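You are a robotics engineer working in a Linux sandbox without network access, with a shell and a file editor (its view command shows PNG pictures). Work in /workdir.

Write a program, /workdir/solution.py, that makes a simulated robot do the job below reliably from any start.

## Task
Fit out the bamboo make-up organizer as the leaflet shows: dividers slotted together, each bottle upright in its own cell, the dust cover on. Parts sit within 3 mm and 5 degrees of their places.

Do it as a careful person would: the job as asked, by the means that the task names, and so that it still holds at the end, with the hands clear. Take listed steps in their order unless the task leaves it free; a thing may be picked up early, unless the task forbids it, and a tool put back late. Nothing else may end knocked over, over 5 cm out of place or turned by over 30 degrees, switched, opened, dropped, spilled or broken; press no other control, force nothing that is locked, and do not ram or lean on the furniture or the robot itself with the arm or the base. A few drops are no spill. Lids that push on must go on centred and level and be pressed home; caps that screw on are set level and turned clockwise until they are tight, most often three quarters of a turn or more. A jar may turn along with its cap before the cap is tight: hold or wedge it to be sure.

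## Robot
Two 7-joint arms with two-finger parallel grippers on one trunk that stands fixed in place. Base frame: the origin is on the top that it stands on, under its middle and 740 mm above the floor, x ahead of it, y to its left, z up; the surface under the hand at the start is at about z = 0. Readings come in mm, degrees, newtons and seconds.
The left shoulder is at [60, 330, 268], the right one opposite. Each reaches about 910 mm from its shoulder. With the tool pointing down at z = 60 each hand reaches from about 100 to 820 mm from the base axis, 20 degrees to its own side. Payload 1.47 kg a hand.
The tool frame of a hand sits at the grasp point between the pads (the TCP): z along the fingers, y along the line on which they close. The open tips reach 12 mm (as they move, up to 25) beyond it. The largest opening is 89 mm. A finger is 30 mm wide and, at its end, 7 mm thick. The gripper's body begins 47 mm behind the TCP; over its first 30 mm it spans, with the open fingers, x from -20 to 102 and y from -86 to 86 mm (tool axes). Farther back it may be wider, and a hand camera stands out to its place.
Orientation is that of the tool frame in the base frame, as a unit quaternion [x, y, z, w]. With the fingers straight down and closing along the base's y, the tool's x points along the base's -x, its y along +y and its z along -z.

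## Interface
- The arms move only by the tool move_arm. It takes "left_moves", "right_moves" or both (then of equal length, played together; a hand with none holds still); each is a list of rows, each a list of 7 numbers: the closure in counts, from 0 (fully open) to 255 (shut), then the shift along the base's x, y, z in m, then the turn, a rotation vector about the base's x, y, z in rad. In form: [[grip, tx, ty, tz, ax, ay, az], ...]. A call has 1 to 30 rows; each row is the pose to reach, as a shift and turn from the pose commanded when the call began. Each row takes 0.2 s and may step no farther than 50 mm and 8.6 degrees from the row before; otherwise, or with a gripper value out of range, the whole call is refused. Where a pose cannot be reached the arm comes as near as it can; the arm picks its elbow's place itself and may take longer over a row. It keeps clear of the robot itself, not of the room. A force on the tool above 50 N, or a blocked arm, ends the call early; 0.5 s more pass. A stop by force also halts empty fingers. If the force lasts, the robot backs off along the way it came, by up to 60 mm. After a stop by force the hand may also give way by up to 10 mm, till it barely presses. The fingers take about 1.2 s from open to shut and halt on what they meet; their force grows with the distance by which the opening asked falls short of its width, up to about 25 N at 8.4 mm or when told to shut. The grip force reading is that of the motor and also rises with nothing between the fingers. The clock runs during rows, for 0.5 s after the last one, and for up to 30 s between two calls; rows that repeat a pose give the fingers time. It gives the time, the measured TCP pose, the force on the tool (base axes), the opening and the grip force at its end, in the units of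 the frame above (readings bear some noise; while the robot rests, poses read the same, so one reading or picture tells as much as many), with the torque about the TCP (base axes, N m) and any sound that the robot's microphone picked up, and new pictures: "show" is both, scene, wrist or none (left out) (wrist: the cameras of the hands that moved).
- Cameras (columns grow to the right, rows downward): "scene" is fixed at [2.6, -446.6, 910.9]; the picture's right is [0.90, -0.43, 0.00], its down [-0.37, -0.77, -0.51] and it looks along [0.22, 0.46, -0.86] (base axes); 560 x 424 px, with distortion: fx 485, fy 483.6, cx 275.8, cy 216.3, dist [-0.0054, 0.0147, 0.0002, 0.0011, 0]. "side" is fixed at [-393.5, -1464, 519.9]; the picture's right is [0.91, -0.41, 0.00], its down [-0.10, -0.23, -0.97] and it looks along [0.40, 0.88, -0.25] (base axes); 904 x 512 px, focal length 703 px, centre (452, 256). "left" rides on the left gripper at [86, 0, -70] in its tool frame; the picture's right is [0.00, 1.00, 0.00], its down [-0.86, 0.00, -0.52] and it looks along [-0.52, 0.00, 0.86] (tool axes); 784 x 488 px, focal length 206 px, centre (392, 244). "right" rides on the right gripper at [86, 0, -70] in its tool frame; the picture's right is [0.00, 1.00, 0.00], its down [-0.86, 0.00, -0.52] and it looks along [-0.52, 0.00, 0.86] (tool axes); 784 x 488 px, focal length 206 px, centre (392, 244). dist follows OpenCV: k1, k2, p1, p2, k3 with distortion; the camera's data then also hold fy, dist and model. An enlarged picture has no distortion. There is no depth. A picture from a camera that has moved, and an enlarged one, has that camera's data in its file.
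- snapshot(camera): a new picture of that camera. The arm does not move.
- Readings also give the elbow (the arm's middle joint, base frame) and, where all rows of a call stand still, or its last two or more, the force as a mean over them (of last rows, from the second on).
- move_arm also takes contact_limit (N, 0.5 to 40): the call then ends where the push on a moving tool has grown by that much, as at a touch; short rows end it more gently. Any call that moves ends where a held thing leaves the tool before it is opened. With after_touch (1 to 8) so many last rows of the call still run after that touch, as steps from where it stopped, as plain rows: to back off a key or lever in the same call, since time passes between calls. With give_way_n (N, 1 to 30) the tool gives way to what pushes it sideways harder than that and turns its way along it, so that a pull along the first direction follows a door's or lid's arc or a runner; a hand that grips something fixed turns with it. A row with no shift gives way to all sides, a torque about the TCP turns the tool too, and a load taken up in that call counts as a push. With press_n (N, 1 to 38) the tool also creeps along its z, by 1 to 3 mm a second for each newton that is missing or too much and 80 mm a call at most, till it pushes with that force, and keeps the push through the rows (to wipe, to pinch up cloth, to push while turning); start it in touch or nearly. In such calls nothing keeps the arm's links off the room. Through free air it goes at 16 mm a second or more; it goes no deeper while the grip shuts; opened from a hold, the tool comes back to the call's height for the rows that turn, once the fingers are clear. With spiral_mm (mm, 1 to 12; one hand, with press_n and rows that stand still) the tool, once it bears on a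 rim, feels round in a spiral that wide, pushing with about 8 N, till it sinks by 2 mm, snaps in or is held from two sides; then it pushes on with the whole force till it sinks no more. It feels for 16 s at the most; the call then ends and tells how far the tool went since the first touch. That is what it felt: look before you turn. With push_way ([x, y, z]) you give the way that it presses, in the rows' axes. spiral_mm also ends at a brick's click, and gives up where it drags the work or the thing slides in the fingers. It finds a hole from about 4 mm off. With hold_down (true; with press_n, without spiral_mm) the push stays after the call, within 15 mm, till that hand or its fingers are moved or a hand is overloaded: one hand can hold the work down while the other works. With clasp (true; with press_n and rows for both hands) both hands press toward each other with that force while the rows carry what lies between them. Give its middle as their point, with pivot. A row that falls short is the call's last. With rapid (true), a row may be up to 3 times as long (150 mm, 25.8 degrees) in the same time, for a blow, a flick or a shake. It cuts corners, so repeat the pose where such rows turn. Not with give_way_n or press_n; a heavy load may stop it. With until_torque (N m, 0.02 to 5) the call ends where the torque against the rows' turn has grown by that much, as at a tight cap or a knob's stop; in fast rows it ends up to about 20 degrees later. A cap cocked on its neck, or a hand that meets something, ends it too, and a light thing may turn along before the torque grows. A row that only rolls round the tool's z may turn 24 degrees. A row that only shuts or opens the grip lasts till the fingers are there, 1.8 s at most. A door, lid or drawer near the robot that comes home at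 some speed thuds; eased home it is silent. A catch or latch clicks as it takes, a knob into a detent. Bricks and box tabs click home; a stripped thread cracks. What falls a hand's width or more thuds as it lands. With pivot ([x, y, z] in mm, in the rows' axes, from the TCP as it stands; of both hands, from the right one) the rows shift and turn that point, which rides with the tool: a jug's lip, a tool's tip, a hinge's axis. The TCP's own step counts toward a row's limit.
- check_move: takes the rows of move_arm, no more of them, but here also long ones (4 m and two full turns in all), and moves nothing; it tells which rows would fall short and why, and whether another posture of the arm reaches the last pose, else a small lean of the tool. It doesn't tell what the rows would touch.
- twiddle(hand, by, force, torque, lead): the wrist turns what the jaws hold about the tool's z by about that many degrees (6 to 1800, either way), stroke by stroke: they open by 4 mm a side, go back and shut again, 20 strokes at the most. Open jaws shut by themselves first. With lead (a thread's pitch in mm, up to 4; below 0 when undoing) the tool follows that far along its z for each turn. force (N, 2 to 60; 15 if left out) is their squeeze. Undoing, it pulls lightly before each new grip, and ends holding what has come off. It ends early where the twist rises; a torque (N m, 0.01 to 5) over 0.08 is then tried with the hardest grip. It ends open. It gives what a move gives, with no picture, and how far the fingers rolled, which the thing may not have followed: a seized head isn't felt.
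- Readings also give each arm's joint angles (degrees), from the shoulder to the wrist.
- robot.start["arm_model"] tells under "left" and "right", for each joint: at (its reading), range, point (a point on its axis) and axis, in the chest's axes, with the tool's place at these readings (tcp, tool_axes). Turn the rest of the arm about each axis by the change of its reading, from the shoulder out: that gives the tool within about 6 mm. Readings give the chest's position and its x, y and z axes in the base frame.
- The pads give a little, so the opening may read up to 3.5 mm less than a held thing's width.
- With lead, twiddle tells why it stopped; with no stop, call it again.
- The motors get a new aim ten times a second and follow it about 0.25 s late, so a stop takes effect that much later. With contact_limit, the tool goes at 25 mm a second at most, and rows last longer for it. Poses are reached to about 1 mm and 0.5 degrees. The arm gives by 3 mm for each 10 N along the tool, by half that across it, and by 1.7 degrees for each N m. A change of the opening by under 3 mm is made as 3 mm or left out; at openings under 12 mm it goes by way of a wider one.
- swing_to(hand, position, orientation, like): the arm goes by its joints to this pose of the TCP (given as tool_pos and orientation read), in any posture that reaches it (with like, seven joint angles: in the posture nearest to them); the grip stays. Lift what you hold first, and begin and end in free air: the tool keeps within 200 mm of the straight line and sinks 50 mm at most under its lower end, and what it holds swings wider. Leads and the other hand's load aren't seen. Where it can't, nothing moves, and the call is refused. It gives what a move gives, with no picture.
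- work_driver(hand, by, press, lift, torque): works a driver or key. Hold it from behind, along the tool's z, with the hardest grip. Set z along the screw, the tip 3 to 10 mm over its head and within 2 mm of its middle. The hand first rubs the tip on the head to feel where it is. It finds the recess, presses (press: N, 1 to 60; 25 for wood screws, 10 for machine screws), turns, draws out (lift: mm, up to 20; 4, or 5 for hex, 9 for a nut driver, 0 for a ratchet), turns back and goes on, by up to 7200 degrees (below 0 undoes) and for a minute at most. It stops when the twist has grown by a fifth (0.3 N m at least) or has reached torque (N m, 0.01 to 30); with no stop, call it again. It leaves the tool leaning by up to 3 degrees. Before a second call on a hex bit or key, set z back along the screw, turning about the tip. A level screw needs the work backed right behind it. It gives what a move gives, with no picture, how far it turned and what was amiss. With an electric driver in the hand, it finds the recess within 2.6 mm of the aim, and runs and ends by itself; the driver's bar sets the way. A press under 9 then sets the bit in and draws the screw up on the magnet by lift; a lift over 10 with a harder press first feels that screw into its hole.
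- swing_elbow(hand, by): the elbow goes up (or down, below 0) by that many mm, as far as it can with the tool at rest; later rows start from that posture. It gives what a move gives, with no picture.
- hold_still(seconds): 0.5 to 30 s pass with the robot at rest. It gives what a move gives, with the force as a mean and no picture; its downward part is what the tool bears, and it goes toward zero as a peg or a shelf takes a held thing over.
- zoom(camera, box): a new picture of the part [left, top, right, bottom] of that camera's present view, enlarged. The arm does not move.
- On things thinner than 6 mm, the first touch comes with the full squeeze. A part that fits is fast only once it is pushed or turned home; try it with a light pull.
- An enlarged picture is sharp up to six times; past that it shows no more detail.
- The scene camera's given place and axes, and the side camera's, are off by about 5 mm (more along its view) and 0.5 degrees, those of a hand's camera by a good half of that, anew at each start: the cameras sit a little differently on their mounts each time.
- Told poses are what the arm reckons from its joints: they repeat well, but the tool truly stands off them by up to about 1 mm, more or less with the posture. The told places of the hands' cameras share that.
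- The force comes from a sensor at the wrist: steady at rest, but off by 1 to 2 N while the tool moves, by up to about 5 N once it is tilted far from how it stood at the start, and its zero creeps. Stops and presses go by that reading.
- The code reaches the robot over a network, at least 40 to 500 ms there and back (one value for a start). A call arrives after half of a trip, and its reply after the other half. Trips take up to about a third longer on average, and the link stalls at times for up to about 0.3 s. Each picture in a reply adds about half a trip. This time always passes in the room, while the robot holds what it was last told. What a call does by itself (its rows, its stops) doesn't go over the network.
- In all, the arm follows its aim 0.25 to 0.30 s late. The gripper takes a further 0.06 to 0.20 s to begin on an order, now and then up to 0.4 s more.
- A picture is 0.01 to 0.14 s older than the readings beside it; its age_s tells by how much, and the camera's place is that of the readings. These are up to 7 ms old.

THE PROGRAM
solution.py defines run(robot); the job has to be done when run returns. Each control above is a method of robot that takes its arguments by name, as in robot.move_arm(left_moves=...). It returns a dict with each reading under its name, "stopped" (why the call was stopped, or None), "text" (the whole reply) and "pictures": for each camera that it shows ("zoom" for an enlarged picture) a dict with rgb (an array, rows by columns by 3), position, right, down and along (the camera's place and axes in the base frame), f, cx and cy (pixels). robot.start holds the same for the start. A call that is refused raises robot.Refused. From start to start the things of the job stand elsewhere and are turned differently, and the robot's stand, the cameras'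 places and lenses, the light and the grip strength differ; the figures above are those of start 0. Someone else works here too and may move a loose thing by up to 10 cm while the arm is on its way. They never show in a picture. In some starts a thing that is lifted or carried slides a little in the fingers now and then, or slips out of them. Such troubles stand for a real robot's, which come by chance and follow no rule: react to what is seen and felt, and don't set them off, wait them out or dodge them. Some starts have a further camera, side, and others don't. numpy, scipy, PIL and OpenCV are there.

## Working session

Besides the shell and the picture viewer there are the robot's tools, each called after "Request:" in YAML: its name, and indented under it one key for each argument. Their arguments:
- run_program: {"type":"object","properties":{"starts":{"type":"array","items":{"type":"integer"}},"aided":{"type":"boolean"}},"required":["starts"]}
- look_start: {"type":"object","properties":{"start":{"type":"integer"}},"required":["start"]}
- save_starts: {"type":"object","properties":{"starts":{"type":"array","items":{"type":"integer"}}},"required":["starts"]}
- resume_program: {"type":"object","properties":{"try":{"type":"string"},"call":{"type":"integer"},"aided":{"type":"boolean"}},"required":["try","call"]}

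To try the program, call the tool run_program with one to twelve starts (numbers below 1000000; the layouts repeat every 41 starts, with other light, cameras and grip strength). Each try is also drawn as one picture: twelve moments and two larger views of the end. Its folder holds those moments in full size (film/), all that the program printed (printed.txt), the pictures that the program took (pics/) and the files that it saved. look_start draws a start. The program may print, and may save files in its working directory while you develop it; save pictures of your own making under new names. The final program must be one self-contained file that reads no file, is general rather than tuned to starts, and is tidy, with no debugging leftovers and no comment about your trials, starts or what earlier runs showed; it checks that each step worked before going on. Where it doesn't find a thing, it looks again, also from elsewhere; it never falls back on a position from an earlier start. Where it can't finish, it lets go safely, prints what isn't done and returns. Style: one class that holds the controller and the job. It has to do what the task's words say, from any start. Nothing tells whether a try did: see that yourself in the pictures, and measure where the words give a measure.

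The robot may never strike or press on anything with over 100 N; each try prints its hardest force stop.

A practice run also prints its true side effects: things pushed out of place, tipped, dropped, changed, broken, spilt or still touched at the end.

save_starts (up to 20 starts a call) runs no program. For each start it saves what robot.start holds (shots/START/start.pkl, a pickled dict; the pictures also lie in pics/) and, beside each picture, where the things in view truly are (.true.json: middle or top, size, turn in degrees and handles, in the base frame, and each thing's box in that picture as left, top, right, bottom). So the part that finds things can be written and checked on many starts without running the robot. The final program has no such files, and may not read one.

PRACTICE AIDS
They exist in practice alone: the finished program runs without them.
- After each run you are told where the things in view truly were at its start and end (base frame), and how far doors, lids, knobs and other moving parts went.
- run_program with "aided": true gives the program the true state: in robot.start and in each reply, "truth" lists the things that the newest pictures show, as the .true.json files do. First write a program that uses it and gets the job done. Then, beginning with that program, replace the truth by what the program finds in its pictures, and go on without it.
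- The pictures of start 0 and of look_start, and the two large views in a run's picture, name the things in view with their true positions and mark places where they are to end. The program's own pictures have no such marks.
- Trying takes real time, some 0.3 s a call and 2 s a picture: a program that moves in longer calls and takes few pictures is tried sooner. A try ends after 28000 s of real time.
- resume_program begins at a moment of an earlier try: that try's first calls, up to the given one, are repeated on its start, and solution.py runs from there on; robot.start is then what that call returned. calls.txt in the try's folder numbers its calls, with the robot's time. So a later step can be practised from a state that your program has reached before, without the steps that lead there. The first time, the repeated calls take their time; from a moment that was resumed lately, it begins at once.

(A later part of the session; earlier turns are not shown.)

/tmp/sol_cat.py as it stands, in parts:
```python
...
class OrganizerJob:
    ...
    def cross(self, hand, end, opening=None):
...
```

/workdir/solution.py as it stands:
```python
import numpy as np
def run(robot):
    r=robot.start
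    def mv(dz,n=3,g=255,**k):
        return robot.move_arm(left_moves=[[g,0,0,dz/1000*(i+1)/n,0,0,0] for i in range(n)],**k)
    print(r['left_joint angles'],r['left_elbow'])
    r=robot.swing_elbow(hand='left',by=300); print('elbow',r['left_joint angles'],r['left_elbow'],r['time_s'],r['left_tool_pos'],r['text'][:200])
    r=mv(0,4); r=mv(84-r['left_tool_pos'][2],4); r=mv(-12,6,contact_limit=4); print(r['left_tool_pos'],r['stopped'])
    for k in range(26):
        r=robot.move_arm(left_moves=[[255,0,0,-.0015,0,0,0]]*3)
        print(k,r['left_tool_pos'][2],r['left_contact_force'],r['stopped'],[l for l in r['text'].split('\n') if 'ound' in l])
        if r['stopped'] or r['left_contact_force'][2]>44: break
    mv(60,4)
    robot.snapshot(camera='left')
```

```bash
cd /workdir && cat dev/src/d_control.py dev/src/e_find.py
```

```text
# ---------------------------------------------------------------- the robot and its job

ROW_SHIFT, ROW_TURN = 35.0, 8.0
SAFE_TIP_HEIGHT = 135.0
OPEN = 88.0
ON_TABLE = (8, 8, 0, 0, 0, 8)


class OrganizerJob:
    def __init__(self, robot):
        self.robot, self.reading = robot, robot.start
        self.hands = [self.new_hand('left', 1), self.new_hand('right', -1)]
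        self.fixtures = [Record(shape=POST, pose=np.eye(4))]
        self.fixtures += [Record(shape=PILLAR, pose=frame(hand.shoulder * (1, 1, 0))) for hand in self.hands]
        self.leaflet = Record(shape=LEAFLET, pose=None)
        self.tray = Record(name='tray', shape=TRAY, pose=None)
        self.holder = Record(shape=HOLDER, pose=None)
        self.table = None
        self.parts = self.list_parts()

    def new_hand(self, name, side):
        """`aim` is the pose last commanded; `mount` is how the camera sits off its told place."""
        hand = Record(name=name, side=side, shoulder=np.array([60.0, 330.0 * side, 268.0]), opening=OPEN,
                      mount=Record(pose=np.eye(4)), load=None, parked=False)
        hand.aim = self.measured(hand)
        first = self.view_from(hand, self.robot.start['pictures'][name])
        hand.camera = Record(pose=inv(hand.aim) @ first.told, focal=first.focal, centre=first.centre,
                             size=np.array(first.rgb.shape[1::-1]))
        return hand

    @staticmethod
    def list_parts():
        """The parts in the leaflet's order, with their seats in the tray's frame.

        A part is pinched, `width` across, with the fingertips `tip` above its foot, at one of the `spots` along it.
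        """
        def part(name, kind, paint, form, seat, period, width, tip, spots=(0,), rack_row=None):
            return Record(name=name, kind=kind, paint=paint, shape=form, seat=seat, period=period, width=width,
                          tip=tip, spots=spots, rack_row=rack_row, pose=None, in_tray=False, done=False)

        parts = [part(f'long divider {n + 1}', 'divider', 'walnut', LONG, level(x, 0, 90, FLOOR), 180, 5, 13,
                      (0, -46, 46, -55, 55), RACK_ROWS[1 - n]) for n, x in enumerate(LONG_SLOTS)]
        parts += [part(f'short divider {n + 1}', 'divider', 'maple', SHORT, level(0, y, 0, FLOOR), 360, 5, 13,
                       (-8, 41), RACK_ROWS[3 - n]) for n, y in enumerate(SHORT_SLOTS)]
        for kind, x, period, width, tip in (('foundation', -49, 180, 19, 54), ('lacquer', -8, 180, 16, 52),
                                            ('serum', 41, 0, 20, 51.5)):
            parts += [part(f'{paint} {kind}', kind, paint, bottle_shape(kind, paint), level(x, y, 0, FLOOR), period,
                           width, tip) for paint, y in zip(COLOURS[kind], CELL_ROWS)]
        return parts + [part('dust cover', 'cover', 'wood', COVER, level(0, 0, 0, FLOOR), 180, 24, 90)]

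    # ------------------------------------------------------------ moving

    def measured(self, hand):
        return frame(self.reading[hand.name + '_tool_pos'],
                     Rotation.from_quat(self.reading[hand.name + '_orientation']).as_matrix())

    def gap_of_fingers(self, hand):
        return self.reading[hand.name + '_opening']

    def rows(self, hand, poses):
        grip = int(np.interp(hand.opening, (0, 8.1, 15.9, 26.1, 46.8, 68.1, 88), (255, 230, 210, 180, 120, 60, 0)))
        return {hand.name + '_moves': [
            [grip, *((pose[:3, 3] - hand.aim[:3, 3]) / 1000).tolist(),
             *Rotation.from_matrix(pose[:3, :3] @ hand.aim[:3, :3].T).as_rotvec().tolist()] for pose in poses]}

    def play(self, hand, poses, **options):
        """Takes the hand through poses that lie a row apart, and tells whether it got to the last."""
        hand.parked = False
        for first in range(0, len(poses), 20):
            batch = poses[first:first + 20]
            self.reading = self.robot.move_arm(**self.rows(hand, batch), **options)
            hand.aim = batch[-1]
            if hand.load:
                hand.load.pose = hand.aim @ hand.hold
            off = untwist(inv(hand.aim) @ self.measured(hand))
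            if self.reading['stopped'] or norm(off[:3]) > 8 or norm(off[3:]) > 3:
                hand.aim = self.measured(hand)
                if hand.load:
                    hand.load.pose = hand.aim @ hand.hold
                return False
        return True

    def set_fingers(self, hand, opening):
        hand.opening = opening
        self.play(hand, [hand.aim] * 3)

    @staticmethod
    def line(start, end, stride=ROW_SHIFT):
        shift, turn = end[:3, 3] - start[:3, 3], untwist(end @ inv(start))[3:]
        count = int(np.ceil(max(norm(shift) / stride, norm(turn) / ROW_TURN, 1e-6)))
        return [frame(start[:3, 3] + t * shift, twist(np.r_[0, 0, 0, t * turn])[:3, :3] @ start[:3, :3])
                for t in np.arange(1, count + 1) / count]

    def slide(self, hand, end):
        return self.play(hand, self.line(hand.aim, end) + [end] * 2)

    def feel(self, hand, end, limit=4):
        """Goes straight and slowly toward a pose till the tool meets something; tells the mm left to go."""
        self.play(hand, self.line(hand.aim, end, 5) + [end], contact_limit=limit)
        return norm(self.measured(hand)[:3, 3] - end[:3, 3])

    def roll(self, hand, tool):
        """How far the camera is turned from pointing away from the shoulder; the last joint ends at about 180."""
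        angle = wrap(heading_of(tool) - bearing(wrist_of(tool) - hand.shoulder))
        if tool is hand.aim:
            joint = hand.side * self.reading[hand.name + '_joint angles'][6]
            return joint + wrap(angle - joint)
        return angle

    def strain(self, hand, tool):
        """Grows as the arm nears the ends of its range; infinite beyond them."""
        span, roll = norm(wrist_of(tool) - hand.shoulder), abs(self.roll(hand, tool))
        if not 150 < span < 635 or roll > 160:
            return np.inf
        return (roll / 110) ** 4 + (max(span - 480, 0) / 80) ** 2 + (max(260 - span, 0) / 50) ** 2

    def sweep(self, hand, start, end, bulge):
        """Poses along a line, or an arc if it bulges sideways, with the wrist rolling the way that it can."""
        a, b = start[:3, 3], end[:3, 3]
        side = np.cross((0, 0, 1), b - a) * bulge
        leans = [inv(spin('z', heading_of(tool))) @ frame((0, 0, 0), tool[:3, :3]) for tool in (start, end)]
        lean = untwist(leans[1] @ inv(leans[0]))

        def place(t):
            return a + t * (b - a) + 4 * t * (1 - t) * side

        bearings = [bearing(p - hand.shoulder) for p in (wrist_of(start), *map(place, (0.25, 0.5, 0.75)), wrist_of(end))]
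        turn = wrap(np.diff(bearings)).sum() + self.roll(hand, end) - self.roll(hand, start)
        count = int(np.ceil(max(np.hypot(norm(b - a), 4 * norm(side)) / ROW_SHIFT,
                                (abs(turn) + norm(lean)) / ROW_TURN, 1e-6)))
        return [frame(place(t)) @ spin('z', heading_of(start) + t * turn) @ twist(t * lean) @ leans[0]
                for t in np.arange(1, count + 1) / count]

    def things(self, *but):
        """All whose place is known, except those named."""
        bodies = [self.leaflet, *self.fixtures, self.tray, self.holder, *self.parts]
        return [b for b in bodies if b.pose is not None and not any(b is other for other in but)]

    def cloud(self, *but):
        return np.vstack([carry(body.pose, body.shape.cloud) for body in self.things(*but)])

    def room(self, tool, opening, cloud, load=None):
        """The least distance from the hand, and from a load given as (shape, hold), to anything else."""
        boxes = hand_blocks(opening)
        corners = carry(tool, boxes[:, np.array(list(itertools.product((0, 1), repeat=3))), range(3)].reshape(-1, 3))
        gaps = [corners[:, 2].min() + 3, WALL_BEHIND_LEAFLET - carry(inv(self.leaflet.pose), corners)[:, 1].max()]
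        for pose, solids in [(tool, boxes)] + ([(tool @ load[1], load[0].box[None])] if load else []):
            local = carry(inv(pose), cloud)
            near = ((local > solids[:, 0].min(0) - 25) & (local < solids[:, 1].max(0) + 25)).all(1)
            gaps.append(gap_to(solids, local[near]))
        return min(gaps)

    def route(self, hand, start, end, opening, cloud, load=None):
        """A clear way that rises, crosses and sinks, as poses a row apart; None if there is none."""
        lowest = max(start[2, 3], end[2, 3])
        ends = min(self.room(tool, opening, cloud, load) for tool in (start, end))
        for margin, extra, bulge in itertools.product((18, 8), (0, 30, 70, 130, 200), (0, 0.2, -0.2, 0.45, -0.45)):
            up, over = (raised(tool, lowest + extra - tool[2, 3]) for tool in (start, end))
            up = start if abs(up[2, 3] - start[2, 3]) < 0.5 else up
            if start is hand.aim and abs(self.roll(hand, up) - self.roll(hand, start)) > 90:
                up = start
            way = self.sweep(hand, up, over, bulge)
            if all(150 < norm(wrist_of(tool) - hand.shoulder) < 635
                   and self.room(tool, opening, cloud, load) >= min(margin, ends - 1) for tool in way):
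                rise = self.line(start, up) + [up] if up is not start else []
                sink = [over] + self.line(over, end) if over[2, 3] > end[2, 3] + 0.01 else []
                if all(self.room(tool, opening, cloud, load) >= min(margin, ends - 1) for tool in rise + sink):
                    yield rise + way + sink + [end] * 2

    def in_reach(self, hand, poses):
        keep = np.unique(np.linspace(0, len(poses) - 1, 30).round().astype(int))
        reply = self.robot.check_move(**self.rows(hand, [poses[i] for i in keep]))
        return 'fall short' not in reply['text']

    def travel(self, hand, end, opening=None):
        """Takes the hand to a pose through free air; tells whether it got there."""
        for other in self.hands:
            if other is not hand:
                self.park(other)
        return self.cross(hand, end, opening)

    def cross(self, hand, end, opening=None):
        load = hand.load and (hand.load.shape, hand.hold)
        width = hand.load.width if hand.load else max(hand.opening, opening or 0)
        for way in itertools.islice(self.route(hand, hand.aim, end, width, self.cloud(hand.load), load), 6):
            if self.in_reach(hand, way):
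                hand.opening = hand.opening if opening is None else opening
                return self.play(hand, way)
        return False

    def park(self, hand):
        """Takes an empty hand out to its own side, where it is in nobody's way."""
        for angle in () if hand.parked else (80, 100, 120, 60):
            place = hand.shoulder + 260 * unit(hand.side * angle)
            spot = frame((*place[:2], 300)) @ pointing_down(hand.side * angle)
            if self.room(spot, OPEN, self.cloud()) > 20 and self.cross(hand, spot):
                hand.parked = True
                return

    # ------------------------------------------------------------ looking

    def view_from(self, hand, picture):
        axes = Rotation.from_matrix(np.array([picture['right'], picture['down'], picture['along']]).T).as_matrix()
        return Record(rgb=picture['rgb'], told=frame(picture['position'], axes), mount=hand.mount, focal=picture['f'],
                      centre=np.array([picture['cx'], picture['cy']]) - 0.5, tool=self.measured(hand),
                      opening=self.gap_of_fingers(hand), cache={})

    def look(self, hand, *bodies, margin=25):
        """A picture from the hand's camera, enlarged to the bodies or else to what lies clear of the fingers."""
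        camera = hand.camera
        low, high = camera.size * (0.2, 0), camera.size * (0.8, 0.6)
        if bodies:
            local = carry(inv(hand.aim @ camera.pose), np.vstack([
                carry(b.pose, block(*zip(b.shape.box[0] - (margin, margin, 0), b.shape.box[1] + (margin, margin, 0))))
                for b in bodies]))
            pixels = camera.centre + camera.focal * local[:, :2] / np.maximum(local[:, 2:], 20)
            low = pixels.min(0).clip(0, camera.size - 80)
            high = pixels.max(0).clip(low + 80, camera.size)
        reply = self.robot.zoom(camera=hand.name, box=[int(v) for v in (*low, *high)])
        return self.view_from(hand, reply['pictures']['zoom'])

    def look_down_at(self, hand, place, height, rolls):
        """Brings the camera over a place, with the first wrist roll that can be reached."""
        for roll in rolls:
            heading = bearing(np.asarray(place) - hand.shoulder[:2]) + roll
            tool = frame((*(place - (86 - 0.2 * (height + 40)) * unit(heading)[:2]), height)) @ pointing_down(heading)
            if self.strain(hand, tool) < np.inf and self.room(tool, OPEN, self.cloud()) > 15 \
                    and self.travel(hand, tool, OPEN):
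                return True
        return False

    def find_leaflet(self, views):
        facing = [level(*(620 * unit(angle))[:2], angle - 90 + yaw)
                  for angle in (-30, -10, 10, 30) for yaw in range(-60, 61, 5)]
        score, pose = max((search(SHEET, [pose @ spin('z', yaw) for yaw in (-2, 0, 2)], views, [], 18, 6)[0]
                           for _, pose in search(SHEET, facing, views, [], 150, 15)[:5]), key=lambda pair: pair[0])
        sheet = Record(shape=SHEET, pose=pose)
        fit(sheet, views, [], (20, 20, 0, 0, 0, 5), 8)
        self.leaflet.pose = sheet.pose if score > 0.6 else None
        return score > 0.6

    def survey(self):
        """Pictures of the whole work area from above."""
        views = []
        for hand in self.hands:
            for x, y, heading in ((330, 330, 0), (270, 300, 90), (240, 0, -90), (200, 130, -140)):
                tool = frame((x, y * hand.side, 320)) @ pointing_down(heading * hand.side)
                if self.room(tool, OPEN, self.cloud()) > 15 and self.travel(hand, tool, OPEN):
                    views.append(self.look(hand))
        return views

    def best_fit(self, form, guesses, views, others, span, step, freedom=ON_TABLE):
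        """The best of the poses guessed for a shape, refined, as (rating, pose)."""
        place = carry(guesses[0], form.middle)
        views = best_views(views, place, others) or views[-1:]
        best = 0.0, guesses[0]
        for _, pose in search(form, guesses, views, others, span, step)[:2]:
            body = Record(shape=form, pose=pose)
            fit(body, views, others, freedom, 1.3 * step)
            best = max(best, (rating(body, views, others), body.pose), key=lambda pair: pair[0])
        return best

    def spot(self, form, paint, height, radius, stances, span, step, views, others):
        """The pose of a shape near any patch of its paint, in one of the stances, or None."""
        found = [self.best_fit(form, [level(*place) @ stance for stance in stances], views, others, span, step)
                 for place in colour_spots(paint, height, radius, views, others, self.table, 5 if radius < 30 else 2)]
        score, pose = max(found, key=lambda pair: pair[0], default=(0, None))
        self.say('spot', paint, [round(f[0], 2) for f in found])
        return pose if score > 0.5 else None

    def move_tray(self, pose):
        if self.tray.pose is not None:
            for part in self.parts:
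                if part.in_tray:
                    part.pose = pose @ inv(self.tray.pose) @ part.pose
        self.tray.pose = pose

    def find_tray(self, views):
        """Finds the tray, and by its uneven slots which way round it stands."""
        others = self.things(self.tray, *[part for part in self.parts if part.in_tray])
        pose = self.spot(TRAY, 'wood', 30, 70, [spin('z', yaw) for yaw in range(0, 180, 6)], 30, 5, views, others)
        if pose is not None and self.tray.pose is not None and abs(wrap(yaw_of(pose) - yaw_of(self.tray.pose))) > 90:
            pose = pose @ spin('z', 180)
        if pose is not None:
            self.move_tray(pose)
        return pose is not None

    def calibrate(self, hand):
        """Learns how the camera sits on the hand by looking at the tray from all round; gives those views."""
        views = []
        for height, rolls in ((215, (-125, -105, -145)), (160, (-40, -20, -60)), (215, (40, 60, 20)),
                              (160, (125, 105, 145))):
            if self.look_down_at(hand, self.tray.pose[:2, 3], height, rolls):
                views.append(self.look(hand, self.tray))
        if len(views) >= 3:
            for reach in (6, 2):
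                share = fit(self.tray, views, self.things(self.tray), ON_TABLE, reach, mount=hand.mount)
            self.say('calibrate', hand.name, share, untwist(hand.mount.pose))
            if share > 0.7:
                return views
        hand.mount.pose = np.eye(4)
        return None

    def racked(self):
        return [part for part in self.parts if part.rack_row is not None]

    def move_holder(self, pose):
        self.holder.pose = pose
        for part in self.racked():
            part.pose = pose @ frame((0, part.rack_row, FLOOR))

    def find(self, part, views):
        """Looks for a part all over the views, and tells whether it is there."""
        if part.rack_row is not None:
            rack = self.racked()
            middle = np.mean([p.rack_row for p in rack if p.paint == part.paint])
            stances = [spin('z', yaw) @ frame((0, -middle, 0)) for yaw in range(0, 360, 6)]
            pose = self.spot(rack_shape(rack), part.paint, 30, 45, stances, 35, 5, views, self.things(self.holder, *rack))
            if pose is not None:
                self.move_holder(pose)
            return pose is not None
        others = self.things(part)
        if part.kind == 'cover':
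            pose = self.spot(KNOB, 'wood', 104, 12, [np.eye(4)], 12, 2, views, others)
            if pose is not None:
                _, pose = self.best_fit(COVER, [pose @ spin('z', yaw) for yaw in range(0, 180, 2)], views, others, 2, 2)
        else:
            stances = [spin('z', yaw) for yaw in range(0, part.period or 1, 20)]
            pose = self.spot(part.shape, part.paint, 25, 18, stances, 12, 3, views, others)
        if pose is not None:
            part.pose = pose
        return pose is not None

    def look_around(self, seek, place=None):
        """Takes ever more pictures, first near a place, till `seek` finds what it wants in them."""
        views = []
        if place is not None:
            hand = next((h for h in self.hands if not h.parked and not h.load), None)
            for rolls in ((0, 40, -40, 80), (90, -90, 120, -120)) if hand else ():
                if self.look_down_at(hand, place, 260, rolls):
                    views.append(self.look(hand))
                    if seek(views):
                        return True
        for hand in self.hands:
            for x, y in itertools.product((60, 260, 460), (130, 420)):
                if self.look_down_at(hand, np.array([x, y * hand.side]), 300, (0, 60, -60, 120, -120)):
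                    views.append(self.look(hand))
                    if seek(views[-1:]):
                        return True
        return seek(views)

    def take_stock(self):
        """Finds everything, and calibrates both cameras on the way."""
        views = [self.view_from(hand, self.robot.start['pictures'][hand.name]) for hand in self.hands]
        while not self.find_leaflet(views):
            if len(views) > 4:
                raise RuntimeError('the leaflet was not found, so the free room is unknown')
            for hand in self.hands:
                self.slide(hand, raised(hand.aim, 70))
                views.append(self.view_from(hand, self.robot.snapshot(camera=hand.name)['pictures'][hand.name]))
        for hand in self.hands:
            self.slide(hand, raised(hand.aim, max(320 - hand.aim[2, 3], 0)))
        views += self.survey()
        self.table = table_outline(views)
        if not (self.find_tray(views) or self.look_around(self.find_tray)):
            raise RuntimeError('the tray was not found')
        close = []
        for hand in self.hands[::-1]:
            taken = self.calibrate(hand) or (self.look_around(self.find_tray, self.tray.pose[:2, 3])
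                                             and self.calibrate(hand))
            if not taken:
                raise RuntimeError(f'the {hand.name} camera could not be calibrated')
            close += taken
        ways = [self.tray.pose, self.tray.pose @ spin('z', 180)]
        self.tray.pose = max(ways, key=lambda pose: rating(Record(shape=RIBS, pose=pose), taken, [self.tray]))
        order = sorted(self.parts, key=lambda part: part.paint in ('beige', 'brown', 'cream', 'wood'))
        for part in order:
            if part.pose is None:
                self.find(part, views + close)
        for part in order:
            if part.pose is None and not self.look_around(lambda more: self.find(part, more)):
                raise RuntimeError(f'the {part.name} was not found')
```

```bash
cd /workdir && cat dev/src/f_job.py dev/build.py dev/debug.py dev/load.py dev/show.py
```

```text
    # ------------------------------------------------------------ planning a transfer

    def pinches(self, part):
        """The ways to pinch an upright part, as (cost, tool pose in the part's frame)."""
        headings = (0, 180) if part.kind == 'divider' else range(0, 360, 15)
        for spot, heading, tilt in itertools.product(part.spots, headings, (0, -12, 12, -22, 22, -32)):
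            tips = frame((spot, 0, part.tip + 15 * abs(np.sin(np.radians(tilt)))))
            yield (abs(tilt) / 6 + abs(spot) / 15,
                   tips @ pointing_down(heading, tilt) @ frame((0, 0, -tip_reach(part.width))))

    @staticmethod
    def jaws(part):
        """The opening with which the fingers go down round a part."""
        return part.width + (13 if part.kind == 'divider' else 16)

    def above(self, tool, height):
        """The tool, drawn back along its own axis till its tips stand at least so high."""
        return tool @ frame((0, 0, -max(height + 25 - tool[2, 3], 30) / -tool[2, 2]))

    def hover_height(self, part):
        return {'divider': 95, 'cover': SAFE_TIP_HEIGHT}.get(part.kind, 105)

    def carry_height(self, part):
        """How high the part's foot is lifted."""
        return 60 if part.kind == 'divider' else 105

    def plans(self, part, goals):
        """Ways to take a part to one of the goals, the easiest first, with room for the hand at both ends."""
        options = []
        for hand, (cost, pinch) in itertools.product(self.hands, self.pinches(part)):
            take = part.pose @ pinch
            cost += self.strain(hand, take) + 0.3 * hand.parked
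            for goal in goals if cost < np.inf else ():
                put = goal @ pinch
                total = cost + self.strain(hand, put) + abs(self.roll(hand, take) - self.roll(hand, put)) / 200
                options.append((total, Record(hand=hand, pinch=pinch, take=take, put=put, goal=goal)))
        options.sort(key=lambda pair: pair[0])
        cloud = self.cloud(part)
        for margin in (7, 2):
            for total, plan in options:
                if total < np.inf and all(
                        self.room(tool, opening, cloud) >= margin
                        for end, opening in ((plan.take, self.jaws(part)), (plan.put, part.width + 9))
                        for tool in [end] + self.line(end, self.above(end, self.hover_height(part)), 25)):
                    yield plan

    def plan(self, part, goals):
        """The easiest way to take the part to a goal that the arm can follow from end to end."""
        everything, cloud = self.cloud(), self.cloud(part)
        for plan in itertools.islice(self.plans(part, goals), 60):
            hand, hover = plan.hand, self.above(plan.take, self.hover_height(part))
            up, over = (raised(tool, self.carry_height(part) - foot[2, 3])
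                        for tool, foot in ((plan.take, part.pose), (plan.put, plan.goal)))
            there = next(self.route(hand, hand.aim, hover, self.jaws(part), everything), None)
            back = there and next(self.route(hand, up, over, part.width, cloud, (part.shape, inv(plan.pinch))), None)
            if back:
                for other in self.hands:
                    if other is not hand:
                        self.park(other)
                way = there[::4] + [hover, plan.take, up] + back[::3] + [over, plan.put]
                if self.in_reach(hand, there[::4] + [hover, plan.take]) and self.in_reach(hand, way):
                    self.say('plan', part.name, hand.name, untwist(plan.pinch)[:3], 'tilt',
                             np.degrees(np.arcsin(plan.pinch[2, 0])), 'rolls', self.roll(hand, plan.take),
                             self.roll(hand, plan.put))
                    return plan
        return None

    def seats(self, part):
        return [self.tray.pose @ part.seat @ spin('z', yaw) for yaw in range(0, 360, part.period or 45)]

    # ------------------------------------------------------------ picking and placing

    def recheck(self, body, view, span=9):
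        """Refines the pose of a thing that stands still from a close view; tells whether it is still there."""
        yaws = (0,) if body.shape is TRAY or body.kind in ('divider', 'serum') else (-12, 0, 12)
        score, pose = self.best_fit(body.shape, [body.pose @ spin('z', yaw) for yaw in yaws], [view],
                                    self.things(body), span, 1.5, (4, 4, 0, 0, 0, 4))
        self.say('recheck', body.name, score, untwist(inv(body.pose) @ pose))
        if score > 0.45 and body is self.tray:
            self.move_tray(pose)
        elif score > 0.45:
            body.pose = pose
        return score > 0.45

    def holds(self, hand, part):
        return -4 < self.gap_of_fingers(hand) - part.width < 2

    def pick(self, part, plan):
        """Looks at the part from above, then grips and lifts it; tells whether the hand now holds it."""
        hand = plan.hand
        if not self.travel(hand, self.above(plan.take, self.hover_height(part)), self.jaws(part)):
            return False
        if not self.recheck(part, self.look(hand, part)):
            self.look_around(lambda views: self.find(part, views), part.pose[:2, 3])
            return False
        take = part.pose @ plan.pinch
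        if self.room(take, self.jaws(part), self.cloud(part)) < 1:
            return False
        hover = self.above(take, self.hover_height(part))
        self.slide(hand, hover)
        if self.feel(hand, take) > 2:
            self.say('blocked')
            self.slide(hand, hover)
            return False
        self.set_fingers(hand, 0)
        self.say('grip', self.gap_of_fingers(hand))
        if not self.holds(hand, part):
            self.set_fingers(hand, self.jaws(part))
            self.slide(hand, hover)
            return False
        hand.load, hand.hold = part, inv(plan.pinch)
        part.rack_row, part.in_tray = None, False
        self.slide(hand, raised(hand.aim, self.carry_height(part) - part.pose[2, 3]))
        return True

    def measure_load(self, hand, view):
        """Refines how the load sits in the fingers."""
        part = hand.load
        before = part.pose
        share = fit(part, [view], self.things(part), (3, 0.7, 2, 0.3, 2, 0.5 if part.kind == 'divider' else 3), 3,
                    hand.aim[:3, :3])
        self.say('load', share, untwist(inv(before) @ part.pose))
        hand.hold = inv(hand.aim) @ part.pose
        return share > 0.5

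    def release(self, hand):
        part, hand.load = hand.load, None
        self.set_fingers(hand, part.width + 9)
        self.slide(hand, self.above(hand.aim, self.hover_height(part) + FLOOR))

    def place(self, part, plan):
        """Carries the part over its seat, takes aim from a picture and lowers it home."""
        hand, seat = plan.hand, inv(self.tray.pose) @ plan.goal

        def tool_at(height):
            return raised(self.tray.pose @ seat @ inv(hand.hold), height)

        if not self.travel(hand, tool_at(self.carry_height(part) - FLOOR)):
            raise RuntimeError('carry')
        view = self.look(hand, self.tray, part, margin=10)
        if not self.recheck(self.tray, view):
            raise RuntimeError('tray')
        self.measure_load(hand, view)
        self.slide(hand, tool_at(self.carry_height(part) - FLOOR))
        left = self.feel(hand, tool_at(-1), 5)
        self.say('left', left, self.reading[hand.name + '_contact_force'], self.reading['stopped'])
        if left > 2.5 and left < 26:
            left = self.feel(hand, tool_at(-1), 20)
            self.say('left', left, self.reading[hand.name + '_contact_force'], self.reading['stopped'])
        self.release(hand)
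        part.pose, part.in_tray = self.tray.pose @ seat, True
        view = self.look(hand, self.tray, part, margin=10)
        self.recheck(self.tray, view)
        share = fit(part, [view], self.things(part), (3, 3, 2, 0.5, 1, 3), 3)
        self.say('seated', share, untwist(inv(self.tray.pose @ seat) @ part.pose))
        return True

    def install(self, part):
        for _ in range(4):
            plan = self.plan(part, self.seats(part))
            if plan is None:
                raise RuntimeError(f'no way was found to bring the {part.name} to its place')
            if self.pick(part, plan) and self.place(part, plan):
                part.done = True
                return
        raise RuntimeError(f'the {part.name} would not go into its place')

    def say(self, *words):
        pass

    def run(self):
        try:
            self.take_stock()
            for part in self.parts:
                self.install(part)
        except (RuntimeError, self.robot.Refused) as trouble:
            print(f'Stopped: {trouble}. Not done:', ', '.join(part.name for part in self.parts if not part.done))
        for hand in self.hands:
            self.park(hand)


def run(robot):
    OrganizerJob(robot).run()
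import sys,re; sys.path.insert(0,'/workdir/dev')
from load import source
s=source()
if 'final' in sys.argv:
    import ast
    lines=s.split('\n'); drop=set()
    for n in ast.walk(ast.parse(s)):
        if isinstance(n,ast.Expr) and isinstance(n.value,ast.Call) and getattr(n.value.func,'attr','')=='say': drop|=set(range(n.lineno-1,n.end_lineno))
        if isinstance(n,ast.FunctionDef) and n.name=='say': drop|=set(range(n.lineno-1,n.end_lineno+1))
    s='\n'.join(l for i,l in enumerate(lines) if i not in drop)
    s=re.sub(r'\n{4,}','\n\n\n',s); s=re.sub(r'\n{3,}(    )',r'\n\n\1',s)
else:
    s+=open('/workdir/dev/debug.py').read()
    for extra in sys.argv[1:]: s+='\n'+open(extra).read()
compile(s,'solution.py','exec'); open('/workdir/solution.py','w').write(s); print(len(s.split('\n')),'lines')


# ================================================================ development hooks
import pickle, time, traceback
np.set_printoptions(precision=2, suppress=True, linewidth=200)


class Dev(OrganizerJob):
    def __init__(self, robot):
        self.log, self.truth, self.t0 = [], None, time.process_time()
        super().__init__(robot)

    def say(self, *words):
        print('[%4.0f|%3.0f|v%d]' % (self.reading['time_s'], time.process_time() - self.t0, len(self.log) - 1),
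              *['%.2f' % w if isinstance(w, float) else w for w in words], flush=True)

    def view_from(self, hand, picture):
        v = super().view_from(hand, picture)
        if hasattr(self, 'parts'):
            self.log.append(dict(rgb=cv2.imencode('.png', v.rgb)[1], told=v.told, mount=hand.mount.pose.copy(), focal=v.focal, centre=v.centre,
                                 tool=v.tool, opening=v.opening, hand=hand.name, aim=hand.aim.copy(), load=hand.load and hand.load.name,
                                 time=self.reading['time_s'], truth=self.truth, poses={
                                     b.name: b.pose.copy() for b in [self.tray, *self.parts] if b.pose is not None},
                                 leaflet=self.leaflet.pose, holder=self.holder.pose))
        return v

    def play(self, hand, poses, **options):
        ok = super().play(hand, poses, **options)
        if not ok and not options:
            self.say('PLAY SHORT', hand.name, self.reading['stopped'], untwist(inv(poses[-1]) @ hand.aim), self.reading['text'][:300])
        if 'sound' in self.reading['text'].lower() or 'thud' in self.reading['text']:
            self.say('SOUND', [l for l in self.reading['text'].split('\n') if 'ound' in l or 'thud' in l])
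        return ok

    def take_stock(self):
        super().take_stock()
        self.say('stock', {b.name: (*b.pose[:2, 3].round().astype(int).tolist(), round(yaw_of(b.pose))) for b in [self.tray, *self.parts]})


class Tap:
    def __init__(self, robot):
        self._r, self.job, self.calls = robot, None, {}

    def __getattr__(self, name):
        f = getattr(self._r, name)
        if name in ('start', 'Refused'):
            return f

        def call(**kw):
            r = f(**kw)
            self.calls[name] = self.calls.get(name, 0) + 1
            if self.job is not None:
                if r.get('truth'):
                    self.job.truth = r['truth']
                if name == 'check_move' and 'fall short' in r['text']:
                    self.job.say('  check:', r['text'][:230].replace('\n', ' '))
            return r
        return call


def run(robot):
    tap = Tap(robot)
    job = tap.job = Dev(tap)
    try:
        job.run()
    except Exception:
        print(traceback.format_exc())
    pickle.dump(job.log, open('log.pkl', 'wb'))
    print('END', tap.calls, 'done', sum(p.done for p in job.parts), 'time', job.reading['time_s'])
import glob,pickle,numpy as np,cv2,sys
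from types import SimpleNamespace as Record
def source(): return '\n'.join(open(f).read() for f in sorted(glob.glob('/workdir/dev/src/*.py')))
def module():
    import types
    m=types.ModuleType('sol'); open('/tmp/sol_cat.py','w').write(source()); exec(compile(source(),'/tmp/sol_cat.py','exec'),m.__dict__); return m
TRUTH=pickle.load(open('/workdir/dev/truth.pkl','rb'))
SURVEY=(12,26,36,11,23,4,20,34,6,25)
np.set_printoptions(precision=2,suppress=True,linewidth=160)
def mkview(S,v,mounts,reading=None,hand=None):
    from scipy.spatial.transform import Rotation as R
    r=reading or v['reading']; h=hand or v['cam']
    told=S.frame(v['position'],R.from_matrix(np.array([v['right'],v['down'],v['along']]).T).as_matrix())
    tool=S.frame(r[h+'_tool_pos'],R.from_quat(r[h+'_orientation']).as_matrix())
    return Record(rgb=v['rgb'],told=told,mount=mounts[h],focal=v['f'],centre=np.array([v['cx'],v['cy']])-.5,tool=tool,opening=r[h+'_opening'],cache={},hand=h,tag=v.get('tag'))
def newmounts(): return {h:Record(pose=np.eye(4)) for h in('left','right')}
def overlay(S,view,bodies,others=(),scale=1,col=(0,255,0),im=None):
    if im is None:
        im=view.rgb[...,::-1].copy(); m=S.uncovered(view)<.5; im[m]=im[m]*.7+(0,0,60)
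        im=cv2.resize(im,None,fx=scale,fy=scale,interpolation=cv2.INTER_CUBIC)
    for b in bodies:
        P=S.outline(view,b,[o for o in others if o is not b])[0]; uv,d=S.project(view,P)
        for u in ((uv+.5)*scale).astype(int):
            if 0<=u[0]<im.shape[1] and 0<=u[1]<im.shape[0]: im[u[1],u[0]]=col
    return im
def true_of(s,word): return [t for t in TRUTH[s] if word in t['name']]
"""show.py run views... : overlays of logged views"""
import sys; sys.path.insert(0,'/workdir/dev')
from load import *
from mont import mont
S=module()
def load_run(run):
    L=pickle.load(open(f'/workdir/runs/{run}/log.pkl','rb')); V=[]
    for d in L:
        v=Record(**d); v.rgb=cv2.imdecode(d['rgb'],1); v.mount=Record(pose=d['mount']); v.cache={}; V.append(v)
    return V
PARTS={p.name:p for p in S.OrganizerJob.list_parts()}
def bodies(v): return {n:Record(name=n,shape=S.TRAY if n=='tray' else PARTS[n].shape,pose=p.copy()) for n,p in v.poses.items()}
if __name__=='__main__':
    V=load_run(sys.argv[1]); ims=[]; raw='raw' in sys.argv
    for i in [int(a) for a in sys.argv[2:] if a!='raw']:
        v=V[i]; B=list(bodies(v).values())
        im=v.rgb[...,::-1].copy() if raw else overlay(S,v,B,B); cv2.putText(im,'%d %s'%(i,v.hand),(5,20),0,.6,(0,0,255),2); ims.append(im)
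    n=len(ims); cv2.imwrite('/tmp/m.png',mont(ims,min(n,2 if n<=4 else 3),1 if n<=4 else .75))
```

View /workdir/start0/pics/000_scene.png

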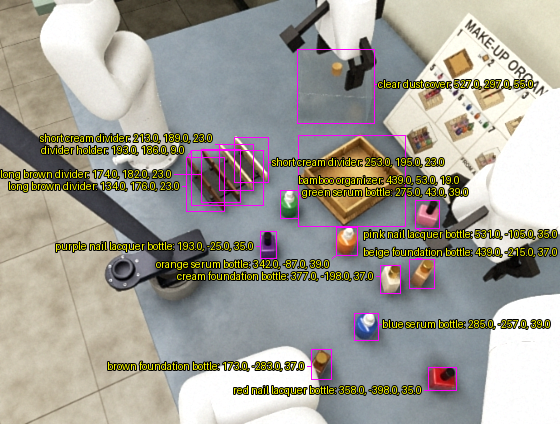

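```bash
cd /workdir && cat runs/011_start0/printed.txt | head -60; ls runs; sed -n 95,125p runs/011_start0/calls.txt | cut -c1-200; cat dev/c7.py
```

```text
[  56|  6|v9] spot wood [np.float64(0.71), np.float64(0.39)]
[  56|  6|v9]   check: right hand would fall short: row 20, 21, 22, 23, 24, 25, 26, 27, 28, 29, 30 (row 20: joint 7 at its end (1 is at the shoulder); short by 3.0 mm and 47.0 degrees; another posture of the arm reaches the last pose)
[  56|  6|v9]   check: right hand would fall short: row 20, 21, 22, 23, 24, 25, 26, 27, 28, 29, 30 (row 20: joint 7 at its end (1 is at the shoulder); short by 3.0 mm and 44.0 degrees; another posture of the arm reaches the last pose)
[  56|  6|v9]   check: right hand would fall short: row 20, 21, 22, 23, 24, 25, 26, 27, 28, 29, 30 (row 20: joint 7 at its end (1 is at the shoulder); short by 4.0 mm and 51.0 degrees; another posture of the arm reaches the last pose)
[  56|  6|v9]   check: right hand would fall short: row 20, 21, 22, 23, 24, 25, 26, 27, 28, 29, 30 (row 20: joint 7 at its end (1 is at the shoulder); short by 4.0 mm and 41.0 degrees; another posture of the arm reaches the last pose)
[  56|  6|v9]   check: right hand would fall short: row 20, 21, 22, 23, 24, 25, 26, 27, 28, 29, 30 (row 20: joint 7 at its end (1 is at the shoulder); short by 6.0 mm and 57.0 degrees; another posture of the arm reaches the last pose)
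[  56|  6|v9]   check: right hand would fall short: row 20, 21, 22, 23, 24, 25, 26, 27, 28, 29, 30 (row 20: joint 7 at its end (1 is at the shoulder); short by 3.0 mm and 47.0 degrees; another posture of the arm reaches the last pose)
[  56|  6|v9]   check: right hand would fall short: row 22, 23, 24, 25, 26, 27, 28, 29, 30 (row 22: joint 7 at its end (1 is at the shoulder); short by 2.0 mm and 48.0 degrees; another posture of the arm reaches the last pose)
[  56|  6|v9]   check: right hand would fall short: row 22, 23, 24, 25, 26, 27, 28, 29, 30 (row 22: joint 7 at its end (1 is at the shoulder); short by 2.0 mm and 46.0 degrees; another posture of the arm reaches the last pose)
[  56|  6|v9]   check: right hand would fall short: row 22, 23, 24, 25, 26, 27, 28, 29, 30 (row 22: joint 7 at its end (1 is at the shoulder); short by 2.0 mm and 49.0 degrees; another posture of the arm reaches the last pose)
[  56|  6|v9]   check: right hand would fall short: row 22, 23, 24, 25, 26, 27, 28, 29, 30 (row 22: joint 7 at its end (1 is at the shoulder); short by 3.0 mm and 43.0 degrees; another posture of the arm reaches the last pose)
[  56|  6|v9]   check: right hand would fall short: row 22, 23, 24, 25, 26, 27, 28, 29, 30 (row 22: joint 7 at its end (1 is at the shoulder); short by 5.0 mm and 52.0 degrees; another posture of the arm reaches the last pose)
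[  56|  7|v9]   check: right hand would fall short: row 22, 23, 24, 25, 26, 27, 28, 29, 30 (row 22: joint 7 at its end (1 is at the shoulder); short by 2.0 mm and 48.0 degrees; another posture of the arm reaches the last pose)
[  75|  8|v12] calibrate right 0.94 [ 3.09  1.7  -1.31  0.16  0.16 -0.82]
[  85|  8|v12]   check: left hand would fall short: row 20, 21, 22, 23, 24, 25, 26, 27, 28, 29, 30 (row 20: the arm would meet the robot's body; short by 3.0 mm and 24.0 degrees; another posture of the arm reaches the last pose)
[  85|  8|v12]   check: left hand would fall short: row 20, 21, 22, 23, 24, 25, 26, 27, 28, 29, 30 (row 20: joint 7 at its end (1 is at the shoulder); short by 3.0 mm and 24.0 degrees; another posture of the arm reaches the last pose)
[  85|  8|v12]   check: left hand would fall short: row 20, 21, 22, 23, 24, 25, 26, 27, 28, 29, 30 (row 20: joint 7 at its end (1 is at the shoulder); short by 3.0 mm and 34.0 degrees; another posture of the arm reaches the last pose)
[  85|  8|v12]   check: left hand would fall short: row 20, 21, 22, 23, 24, 25, 26, 27, 28, 29, 30 (row 20: the arm would meet the robot's body; short by 3.0 mm and 24.0 degrees; another posture of the arm reaches the last pose)
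[  85|  8|v12]   check: left hand would fall short: row 20, 21, 22, 23, 24, 25, 26, 27, 28, 29, 30 (row 20: joint 7 at its end (1 is at the shoulder); short by 3.0 mm and 24.0 degrees; another posture of the arm reaches the last pose)
[  85|  8|v12]   check: left hand would fall short: row 20, 21, 22, 23, 24, 25, 26, 27, 28, 29, 30 (row 20: joint 7 at its end (1 is at the shoulder); short by 2.0 mm and 35.0 degrees; another posture of the arm reaches the last pose)
[  85|  8|v12]   check: left hand would fall short: row 20, 21, 22, 23, 24, 25, 26, 27, 28, 29, 30 (row 20: the arm would meet the robot's body; short by 5.0 mm and 36.0 degrees; another posture of the arm reaches the last pose)
[  85|  8|v12]   check: left hand would fall short: row 20, 21, 22, 23, 24, 25, 26, 27, 28, 29, 30 (row 20: joint 7 at its end (1 is at the shoulder); short by 5.0 mm and 36.0 degrees; another posture of the arm reaches the last pose)
[  85|  8|v12]   check: left hand would fall short: row 22, 23, 24, 25, 26, 27, 28, 29, 30 (row 22: joint 7 at its end (1 is at the shoulder); short by 3.0 mm and 38.0 degrees; another posture of the arm reaches the last pose)
[  85|  8|v12]   check: left hand would fall short: row 20, 21, 22, 23, 24, 25, 26, 27, 28, 29, 30 (row 20: the arm would meet the robot's body; short by 4.0 mm and 35.0 degrees; another posture of the arm reaches the last pose)
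[  85|  8|v12]   check: left hand would fall short: row 20, 21, 22, 23, 24, 25, 26, 27, 28, 29, 30 (row 20: joint 7 at its end (1 is at the shoulder); short by 5.0 mm and 36.0 degrees; another posture of the arm reaches the last pose)
[  85|  8|v12]   check: left hand would fall short: row 22, 23, 24, 25, 26, 27, 28, 29, 30 (row 22: joint 7 at its end (1 is at the shoulder); short by 5.0 mm and 34.0 degrees; another posture of the arm reaches the last pose)
[  85|  8|v12]   check: left hand would fall short: row 18, 19, 20, 21, 22, 23 (row 18: the arm would meet the robot's body; short by 1.0 mm and 20.0 degrees; another posture of the arm reaches the last pose)
[  85|  8|v12]   check: left hand would fall short: row 18, 19, 20, 21, 22 (row 18: the arm would meet the robot's body; short by 1.0 mm and 22.0 degrees; another posture of the arm reaches the last pose)
[  85|  8|v12]   check: left hand would fall short: row 18, 19, 20, 21, 22, 23 (row 18: joint 7 at its end (1 is at the shoulder); short by 3.0 mm and 33.0 degrees; another posture of the arm reaches the last pose)
[  85|  8|v12]   check: left hand would fall short: row 18, 19, 20, 21, 22, 23 (row 18: the arm would meet the robot's body; short by 1.0 mm and 20.0 degrees; another posture of the arm reaches the last pose)
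[  85|  8|v12]   check: left hand would fall short: row 18, 19, 20, 21, 22 (row 18: the arm would meet the robot's body; short by 1.0 mm and 22.0 degrees; another posture of the arm reaches the last pose)
[  85|  8|v12]   check: left hand would fall short: row 18, 19, 20, 21, 22, 23 (row 18: joint 7 at its end (1 is at the shoulder); short by 4.0 mm and 33.0 degrees; another posture of the arm reaches the last pose)
[ 101|  9|v15] calibrate left 0.94 [-1.08 -0.24  0.45  0.01  0.1   0.66]
[ 101| 13|v15] spot walnut [np.float64(0.14), np.float64(0.57)]
[ 101| 14|v15] spot pink [np.float64(0.77), np.float64(0.35), np.float64(0.25), np.float64(0.37), np.float64(0.25)]
[ 101| 15|v15] spot red [np.float64(0.73), np.float64(0.34), np.float64(0.19), np.float64(0.26)]
[ 101| 16|v15] spot purple [np.float64(0.56), np.float64(0.38), np.float64(0.25)]
[ 101| 16|v15] spot blue [np.float64(0.73), np.float64(0.24), np.float64(0.25)]
[ 101| 17|v15] spot orange [np.float64(0.63), np.float64(0.35), np.float64(0.37), np.float64(0.24), np.float64(0.27)]
[ 101| 17|v15] spot green [np.float64(0.63), np.float64(0.21), np.float64(0.24), np.float64(0.32)]
[ 101| 19|v15] spot cream [np.float64(0.72), np.float64(0.33), np.float64(0.31), np.float64(0.33), np.float64(0.25)]
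[ 101| 20|v15] spot beige [np.float64(0.63), np.float64(0.38), np.float64(0.37), np.float64(0.36), np.float64(0.45)]
[ 101| 22|v15] spot brown [np.float64(0.62), np.float64(0.22), np.float64(0.31), np.float64(0.32), np.float64(0.21)]
[ 101| 22|v15] spot wood [np.float64(0.71), np.float64(0.35), np.float64(0.35), np.float64(0.41), np.float64(0.26)]
[ 101| 24|v15] stock {'tray': (439, 54, 100), 'long divider 1': (175, 182, -79), 'long divider 2': (135, 174, -79), 'short divider 1': (253, 198, -79), 'short divider 2': (214, 190, -79), 'cream foundation': (375, -194, 163), 'beige foundation': (437, -214, 119), 'brown foundation': (172, -285, 124), 'pink lacquer': (529, -107, 45), 'red lacquer': (359, -397, 61), 'purple lacquer': (191, -26, 158), 'blue serum': (284, -258, -2), 'orange serum': (340, -87, 2), 'green serum': (275, 45, 5), 'dust cover': (527, 294, 59)}
[ 123| 24|v15]   check: right hand would fall short: row 8, 9, 10, 11, 12 (row 8: the arm would meet the robot's body; short by 47.0 mm and 122.0 degrees; another posture of the arm reaches the last pose)
[ 123| 24|v15] plan long divider 1 left [ 0.  0. 38.] tilt 0.00 rolls -26.57 48.84
[ 130| 24|v16] recheck long divider 1 0.56 [-5.61  0.87 -0.   -0.   -0.   -0.13]
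[ 138| 24|v16] grip 4.80
[ 142| 24|v17] recheck tray 0.74 [ 0.55  0.04  0.   -0.    0.    0.02]
[ 142| 24|v17] load 0.88 [ 2.2   0.62  0.19  0.07  0.19 -0.18]
[ 147| 24|v17] left 13.03 [-0.1, -0.2, 0.9] stopped in row 11 (left hand): the force on the tool changed by as much as was asked; the commanded pose now lies on the row's line, as far along as the tool got
[ 148| 24|v17] left 12.50 [0.2, -0.1, 0.3] stopped in row 3 (left hand): the force on the tool changed by as much as was asked; the commanded pose now lies on the row's line, as far along as the tool got
[ 151| 24|v18] recheck tray 0.75 [ 0.12 -0.45 -0.   -0.   -0.   -0.2 ]
[ 151| 24|v18] seated 0.95 [ 1.8   0.21  4.11 -0.04  0.25 -0.1 ]
[ 151| 26|v18] plan long divider 2 left [ 5.2   0.   40.57] tilt -12.00 rolls -11.04 40.27
[ 156| 26|v19] recheck long divider 2 0.75 [-2.53  1.25 -0.   -0.    0.   -1.42]
[ 163| 26|v19] grip 4.80
[ 168| 26|v20] recheck tray 0.72 [ 0.05  0.8   0.    0.    0.   -0.01]
[ 168| 26|v20] load 0.92 [-0.02  1.14 -0.08 -0.24  0.32 -0.13]
003_start0
004_start0
005_start1
005_start17
005_start2
005_start22
005_start26
005_start6
006_start0
007_start0
008_start0
009_start0
010_start11
010_start12
010_start20
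010_start23
010_start25
010_start26
010_start34
010_start36
010_start4
010_start6
011_start0
012_start0
013_start0
95 123.0 s check_move
96 127.6 s move_arm
97 130.0 s move_arm
98 130.0 s zoom
99 131.3 s move_arm
100 135.9 s move_arm
101 137.7 s move_arm
102 139.1 s move_arm
103 139.2 s check_move
104 142.5 s move_arm
105 142.6 s zoom
106 143.9 s move_arm
107 146.6 s move_arm
108 147.9 s move_arm
109 149.4 s move_arm
110 151.0 s move_arm
111 151.1 s zoom
112 152.5 s check_move
113 152.5 s check_move
114 152.6 s check_move
115 156.5 s move_arm
116 156.6 s zoom
117 157.9 s move_arm
118 161.7 s move_arm
119 163.4 s move_arm
120 164.8 s move_arm
121 164.9 s check_move
122 168.2 s move_arm
123 168.3 s zoom
124 169.7 s move_arm
125 171.9 s move_arm
import sys,time; sys.path.insert(0,'/workdir/dev')
from show import *
globals().update(S.__dict__)
V=load_run('011_start0'); ims=[]
m=twist(np.array([-0.57,-0.63,0.47,-0.08,0.2,0.08]))
for i,n,held in((16,'long divider 1',0),(19,'long divider 2',0),(22,'short divider 1',0),(17,'long divider 1',1),(20,'long divider 2',1)):
    v=V[i]; v.mount.pose=m; B=bodies(v); b=B[n]; O=[o for o in B.values() if o is not b]
    t=min((t for t in v.truth if 'divider' in t['name']),key=lambda t:norm(np.array(t['centre'])-carry(b.pose,(0,0,15))))
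    T=level(*t['centre'][:2],t['yaw'],t['centre'][2]-15)
    ax=v.tool[:3,:3]
    sh=block(np.arange(-9,9.1,1),np.arange(-3,3.1,1),[0])@b.pose[:3,:3].T
    r=rate_shifts(b,sh,[v],O,1).reshape(19,7).max(1)
    t0=time.time(); sc,p=best_fit(b.shape,[b.pose],[v],O,sh,1,(2,.7,1,.3,1,.5) if held else (4,4,0,0,0,4),ax if held else np.eye(3))
    print(i,(r*100).astype(int),'%.2f'%sc,'vs truth',untwist(inv(T)@p),'%.1fs'%(time.time()-t0))
for i,n in((18,'long divider 1'),(21,'long divider 2')):
    v=V[i]; v.mount.pose=m; B=bodies(v); b=B[n]; O=[o for o in B.values() if o is not b]
    for a in(0,11.6,-11.6):
        g=b.pose@frame((0,0,15+15*(a!=0)))@spin('y',a)@frame((0,0,-15))
        sc,p=best_fit(b.shape,[g],[v],O,block(np.arange(-4,4.1,1),[0],[0])@b.pose[:3,:3].T,1,(2,.7,1,.5,1,.5),b.pose[:3,:3]); print(i,a,'%.2f'%sc,untwist(inv(g)@p))
```

```bash
cd /workdir
cat > solution.py <<'E'
import numpy as np, pickle
from scipy.spatial.transform import Rotation as R
np.set_printoptions(precision=2,suppress=True,linewidth=200)
def run(robot):
    st={'r':robot.start}; log=[]
    p0=np.array(robot.start['left_tool_pos']); M=R.from_quat(robot.start['left_orientation']).as_matrix()
    ex=M[:,0].copy(); ex[2]=0; ex/=np.linalg.norm(ex); ey=np.cross((0,0,1),ex)
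    def here():
        d=np.array(st['r']['left_tool_pos'])-p0
        return np.array([d@ex,d@ey,d[2]+60])
    def go(u,v,z,n=2):
        d=np.array([u,v,z])-here(); w=(d[0]*ex+d[1]*ey+(0,0,d[2]))/1000
        k=max(1,int(np.linalg.norm(d)//8))
        st['r']=robot.move_arm(left_moves=[[255,*(w*(i+1)/k),0,0,0] for i in range(k)]+[[255,*w,0,0,0]]*n)
    def ft():
        f=np.array(st['r']['left_contact_force']); m=np.array(st['r']['left_moment'])
        return np.array([f@ex,f@ey,f[2],m@ex,m@ey])
    def pic(tag):
        r=robot.zoom(camera='left',box=[262,20,522,260])
        if not log: print([k for k in r if k!='pictures'])
        log.append(dict(tag=tag,reading={k:v for k,v in st['r'].items() if k not in('pictures',)},pic=r['pictures']['zoom'],here=here()))
    go(-12,0,46); go(-12,0,46); pic('offset')
    go(0,0,46); go(0,0,46); pic('inline')
    for u in (-2.5,-1.5,-3.5,-0.5,-4.5,0.5):
        go(u,0,44); go(u,0,41); go(u,0,40); base=ft(); out=[]
        for z in range(39,29,-1):
            go(u,0,z); d=ft()-base
            out.append('%.1f:%.1f,%.1f,%.1f|%.2f'%(here()[2],*d[:3],d[4]))
            if abs(d[2])>1.5 or abs(d[4])>0.09: break
        print('u',u,here()[:2],' '.join(out))
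        go(u,0,46); pic('after %g'%u)
    pickle.dump(log,open('log.pkl','wb'))
E
```

```text
(no output)
```

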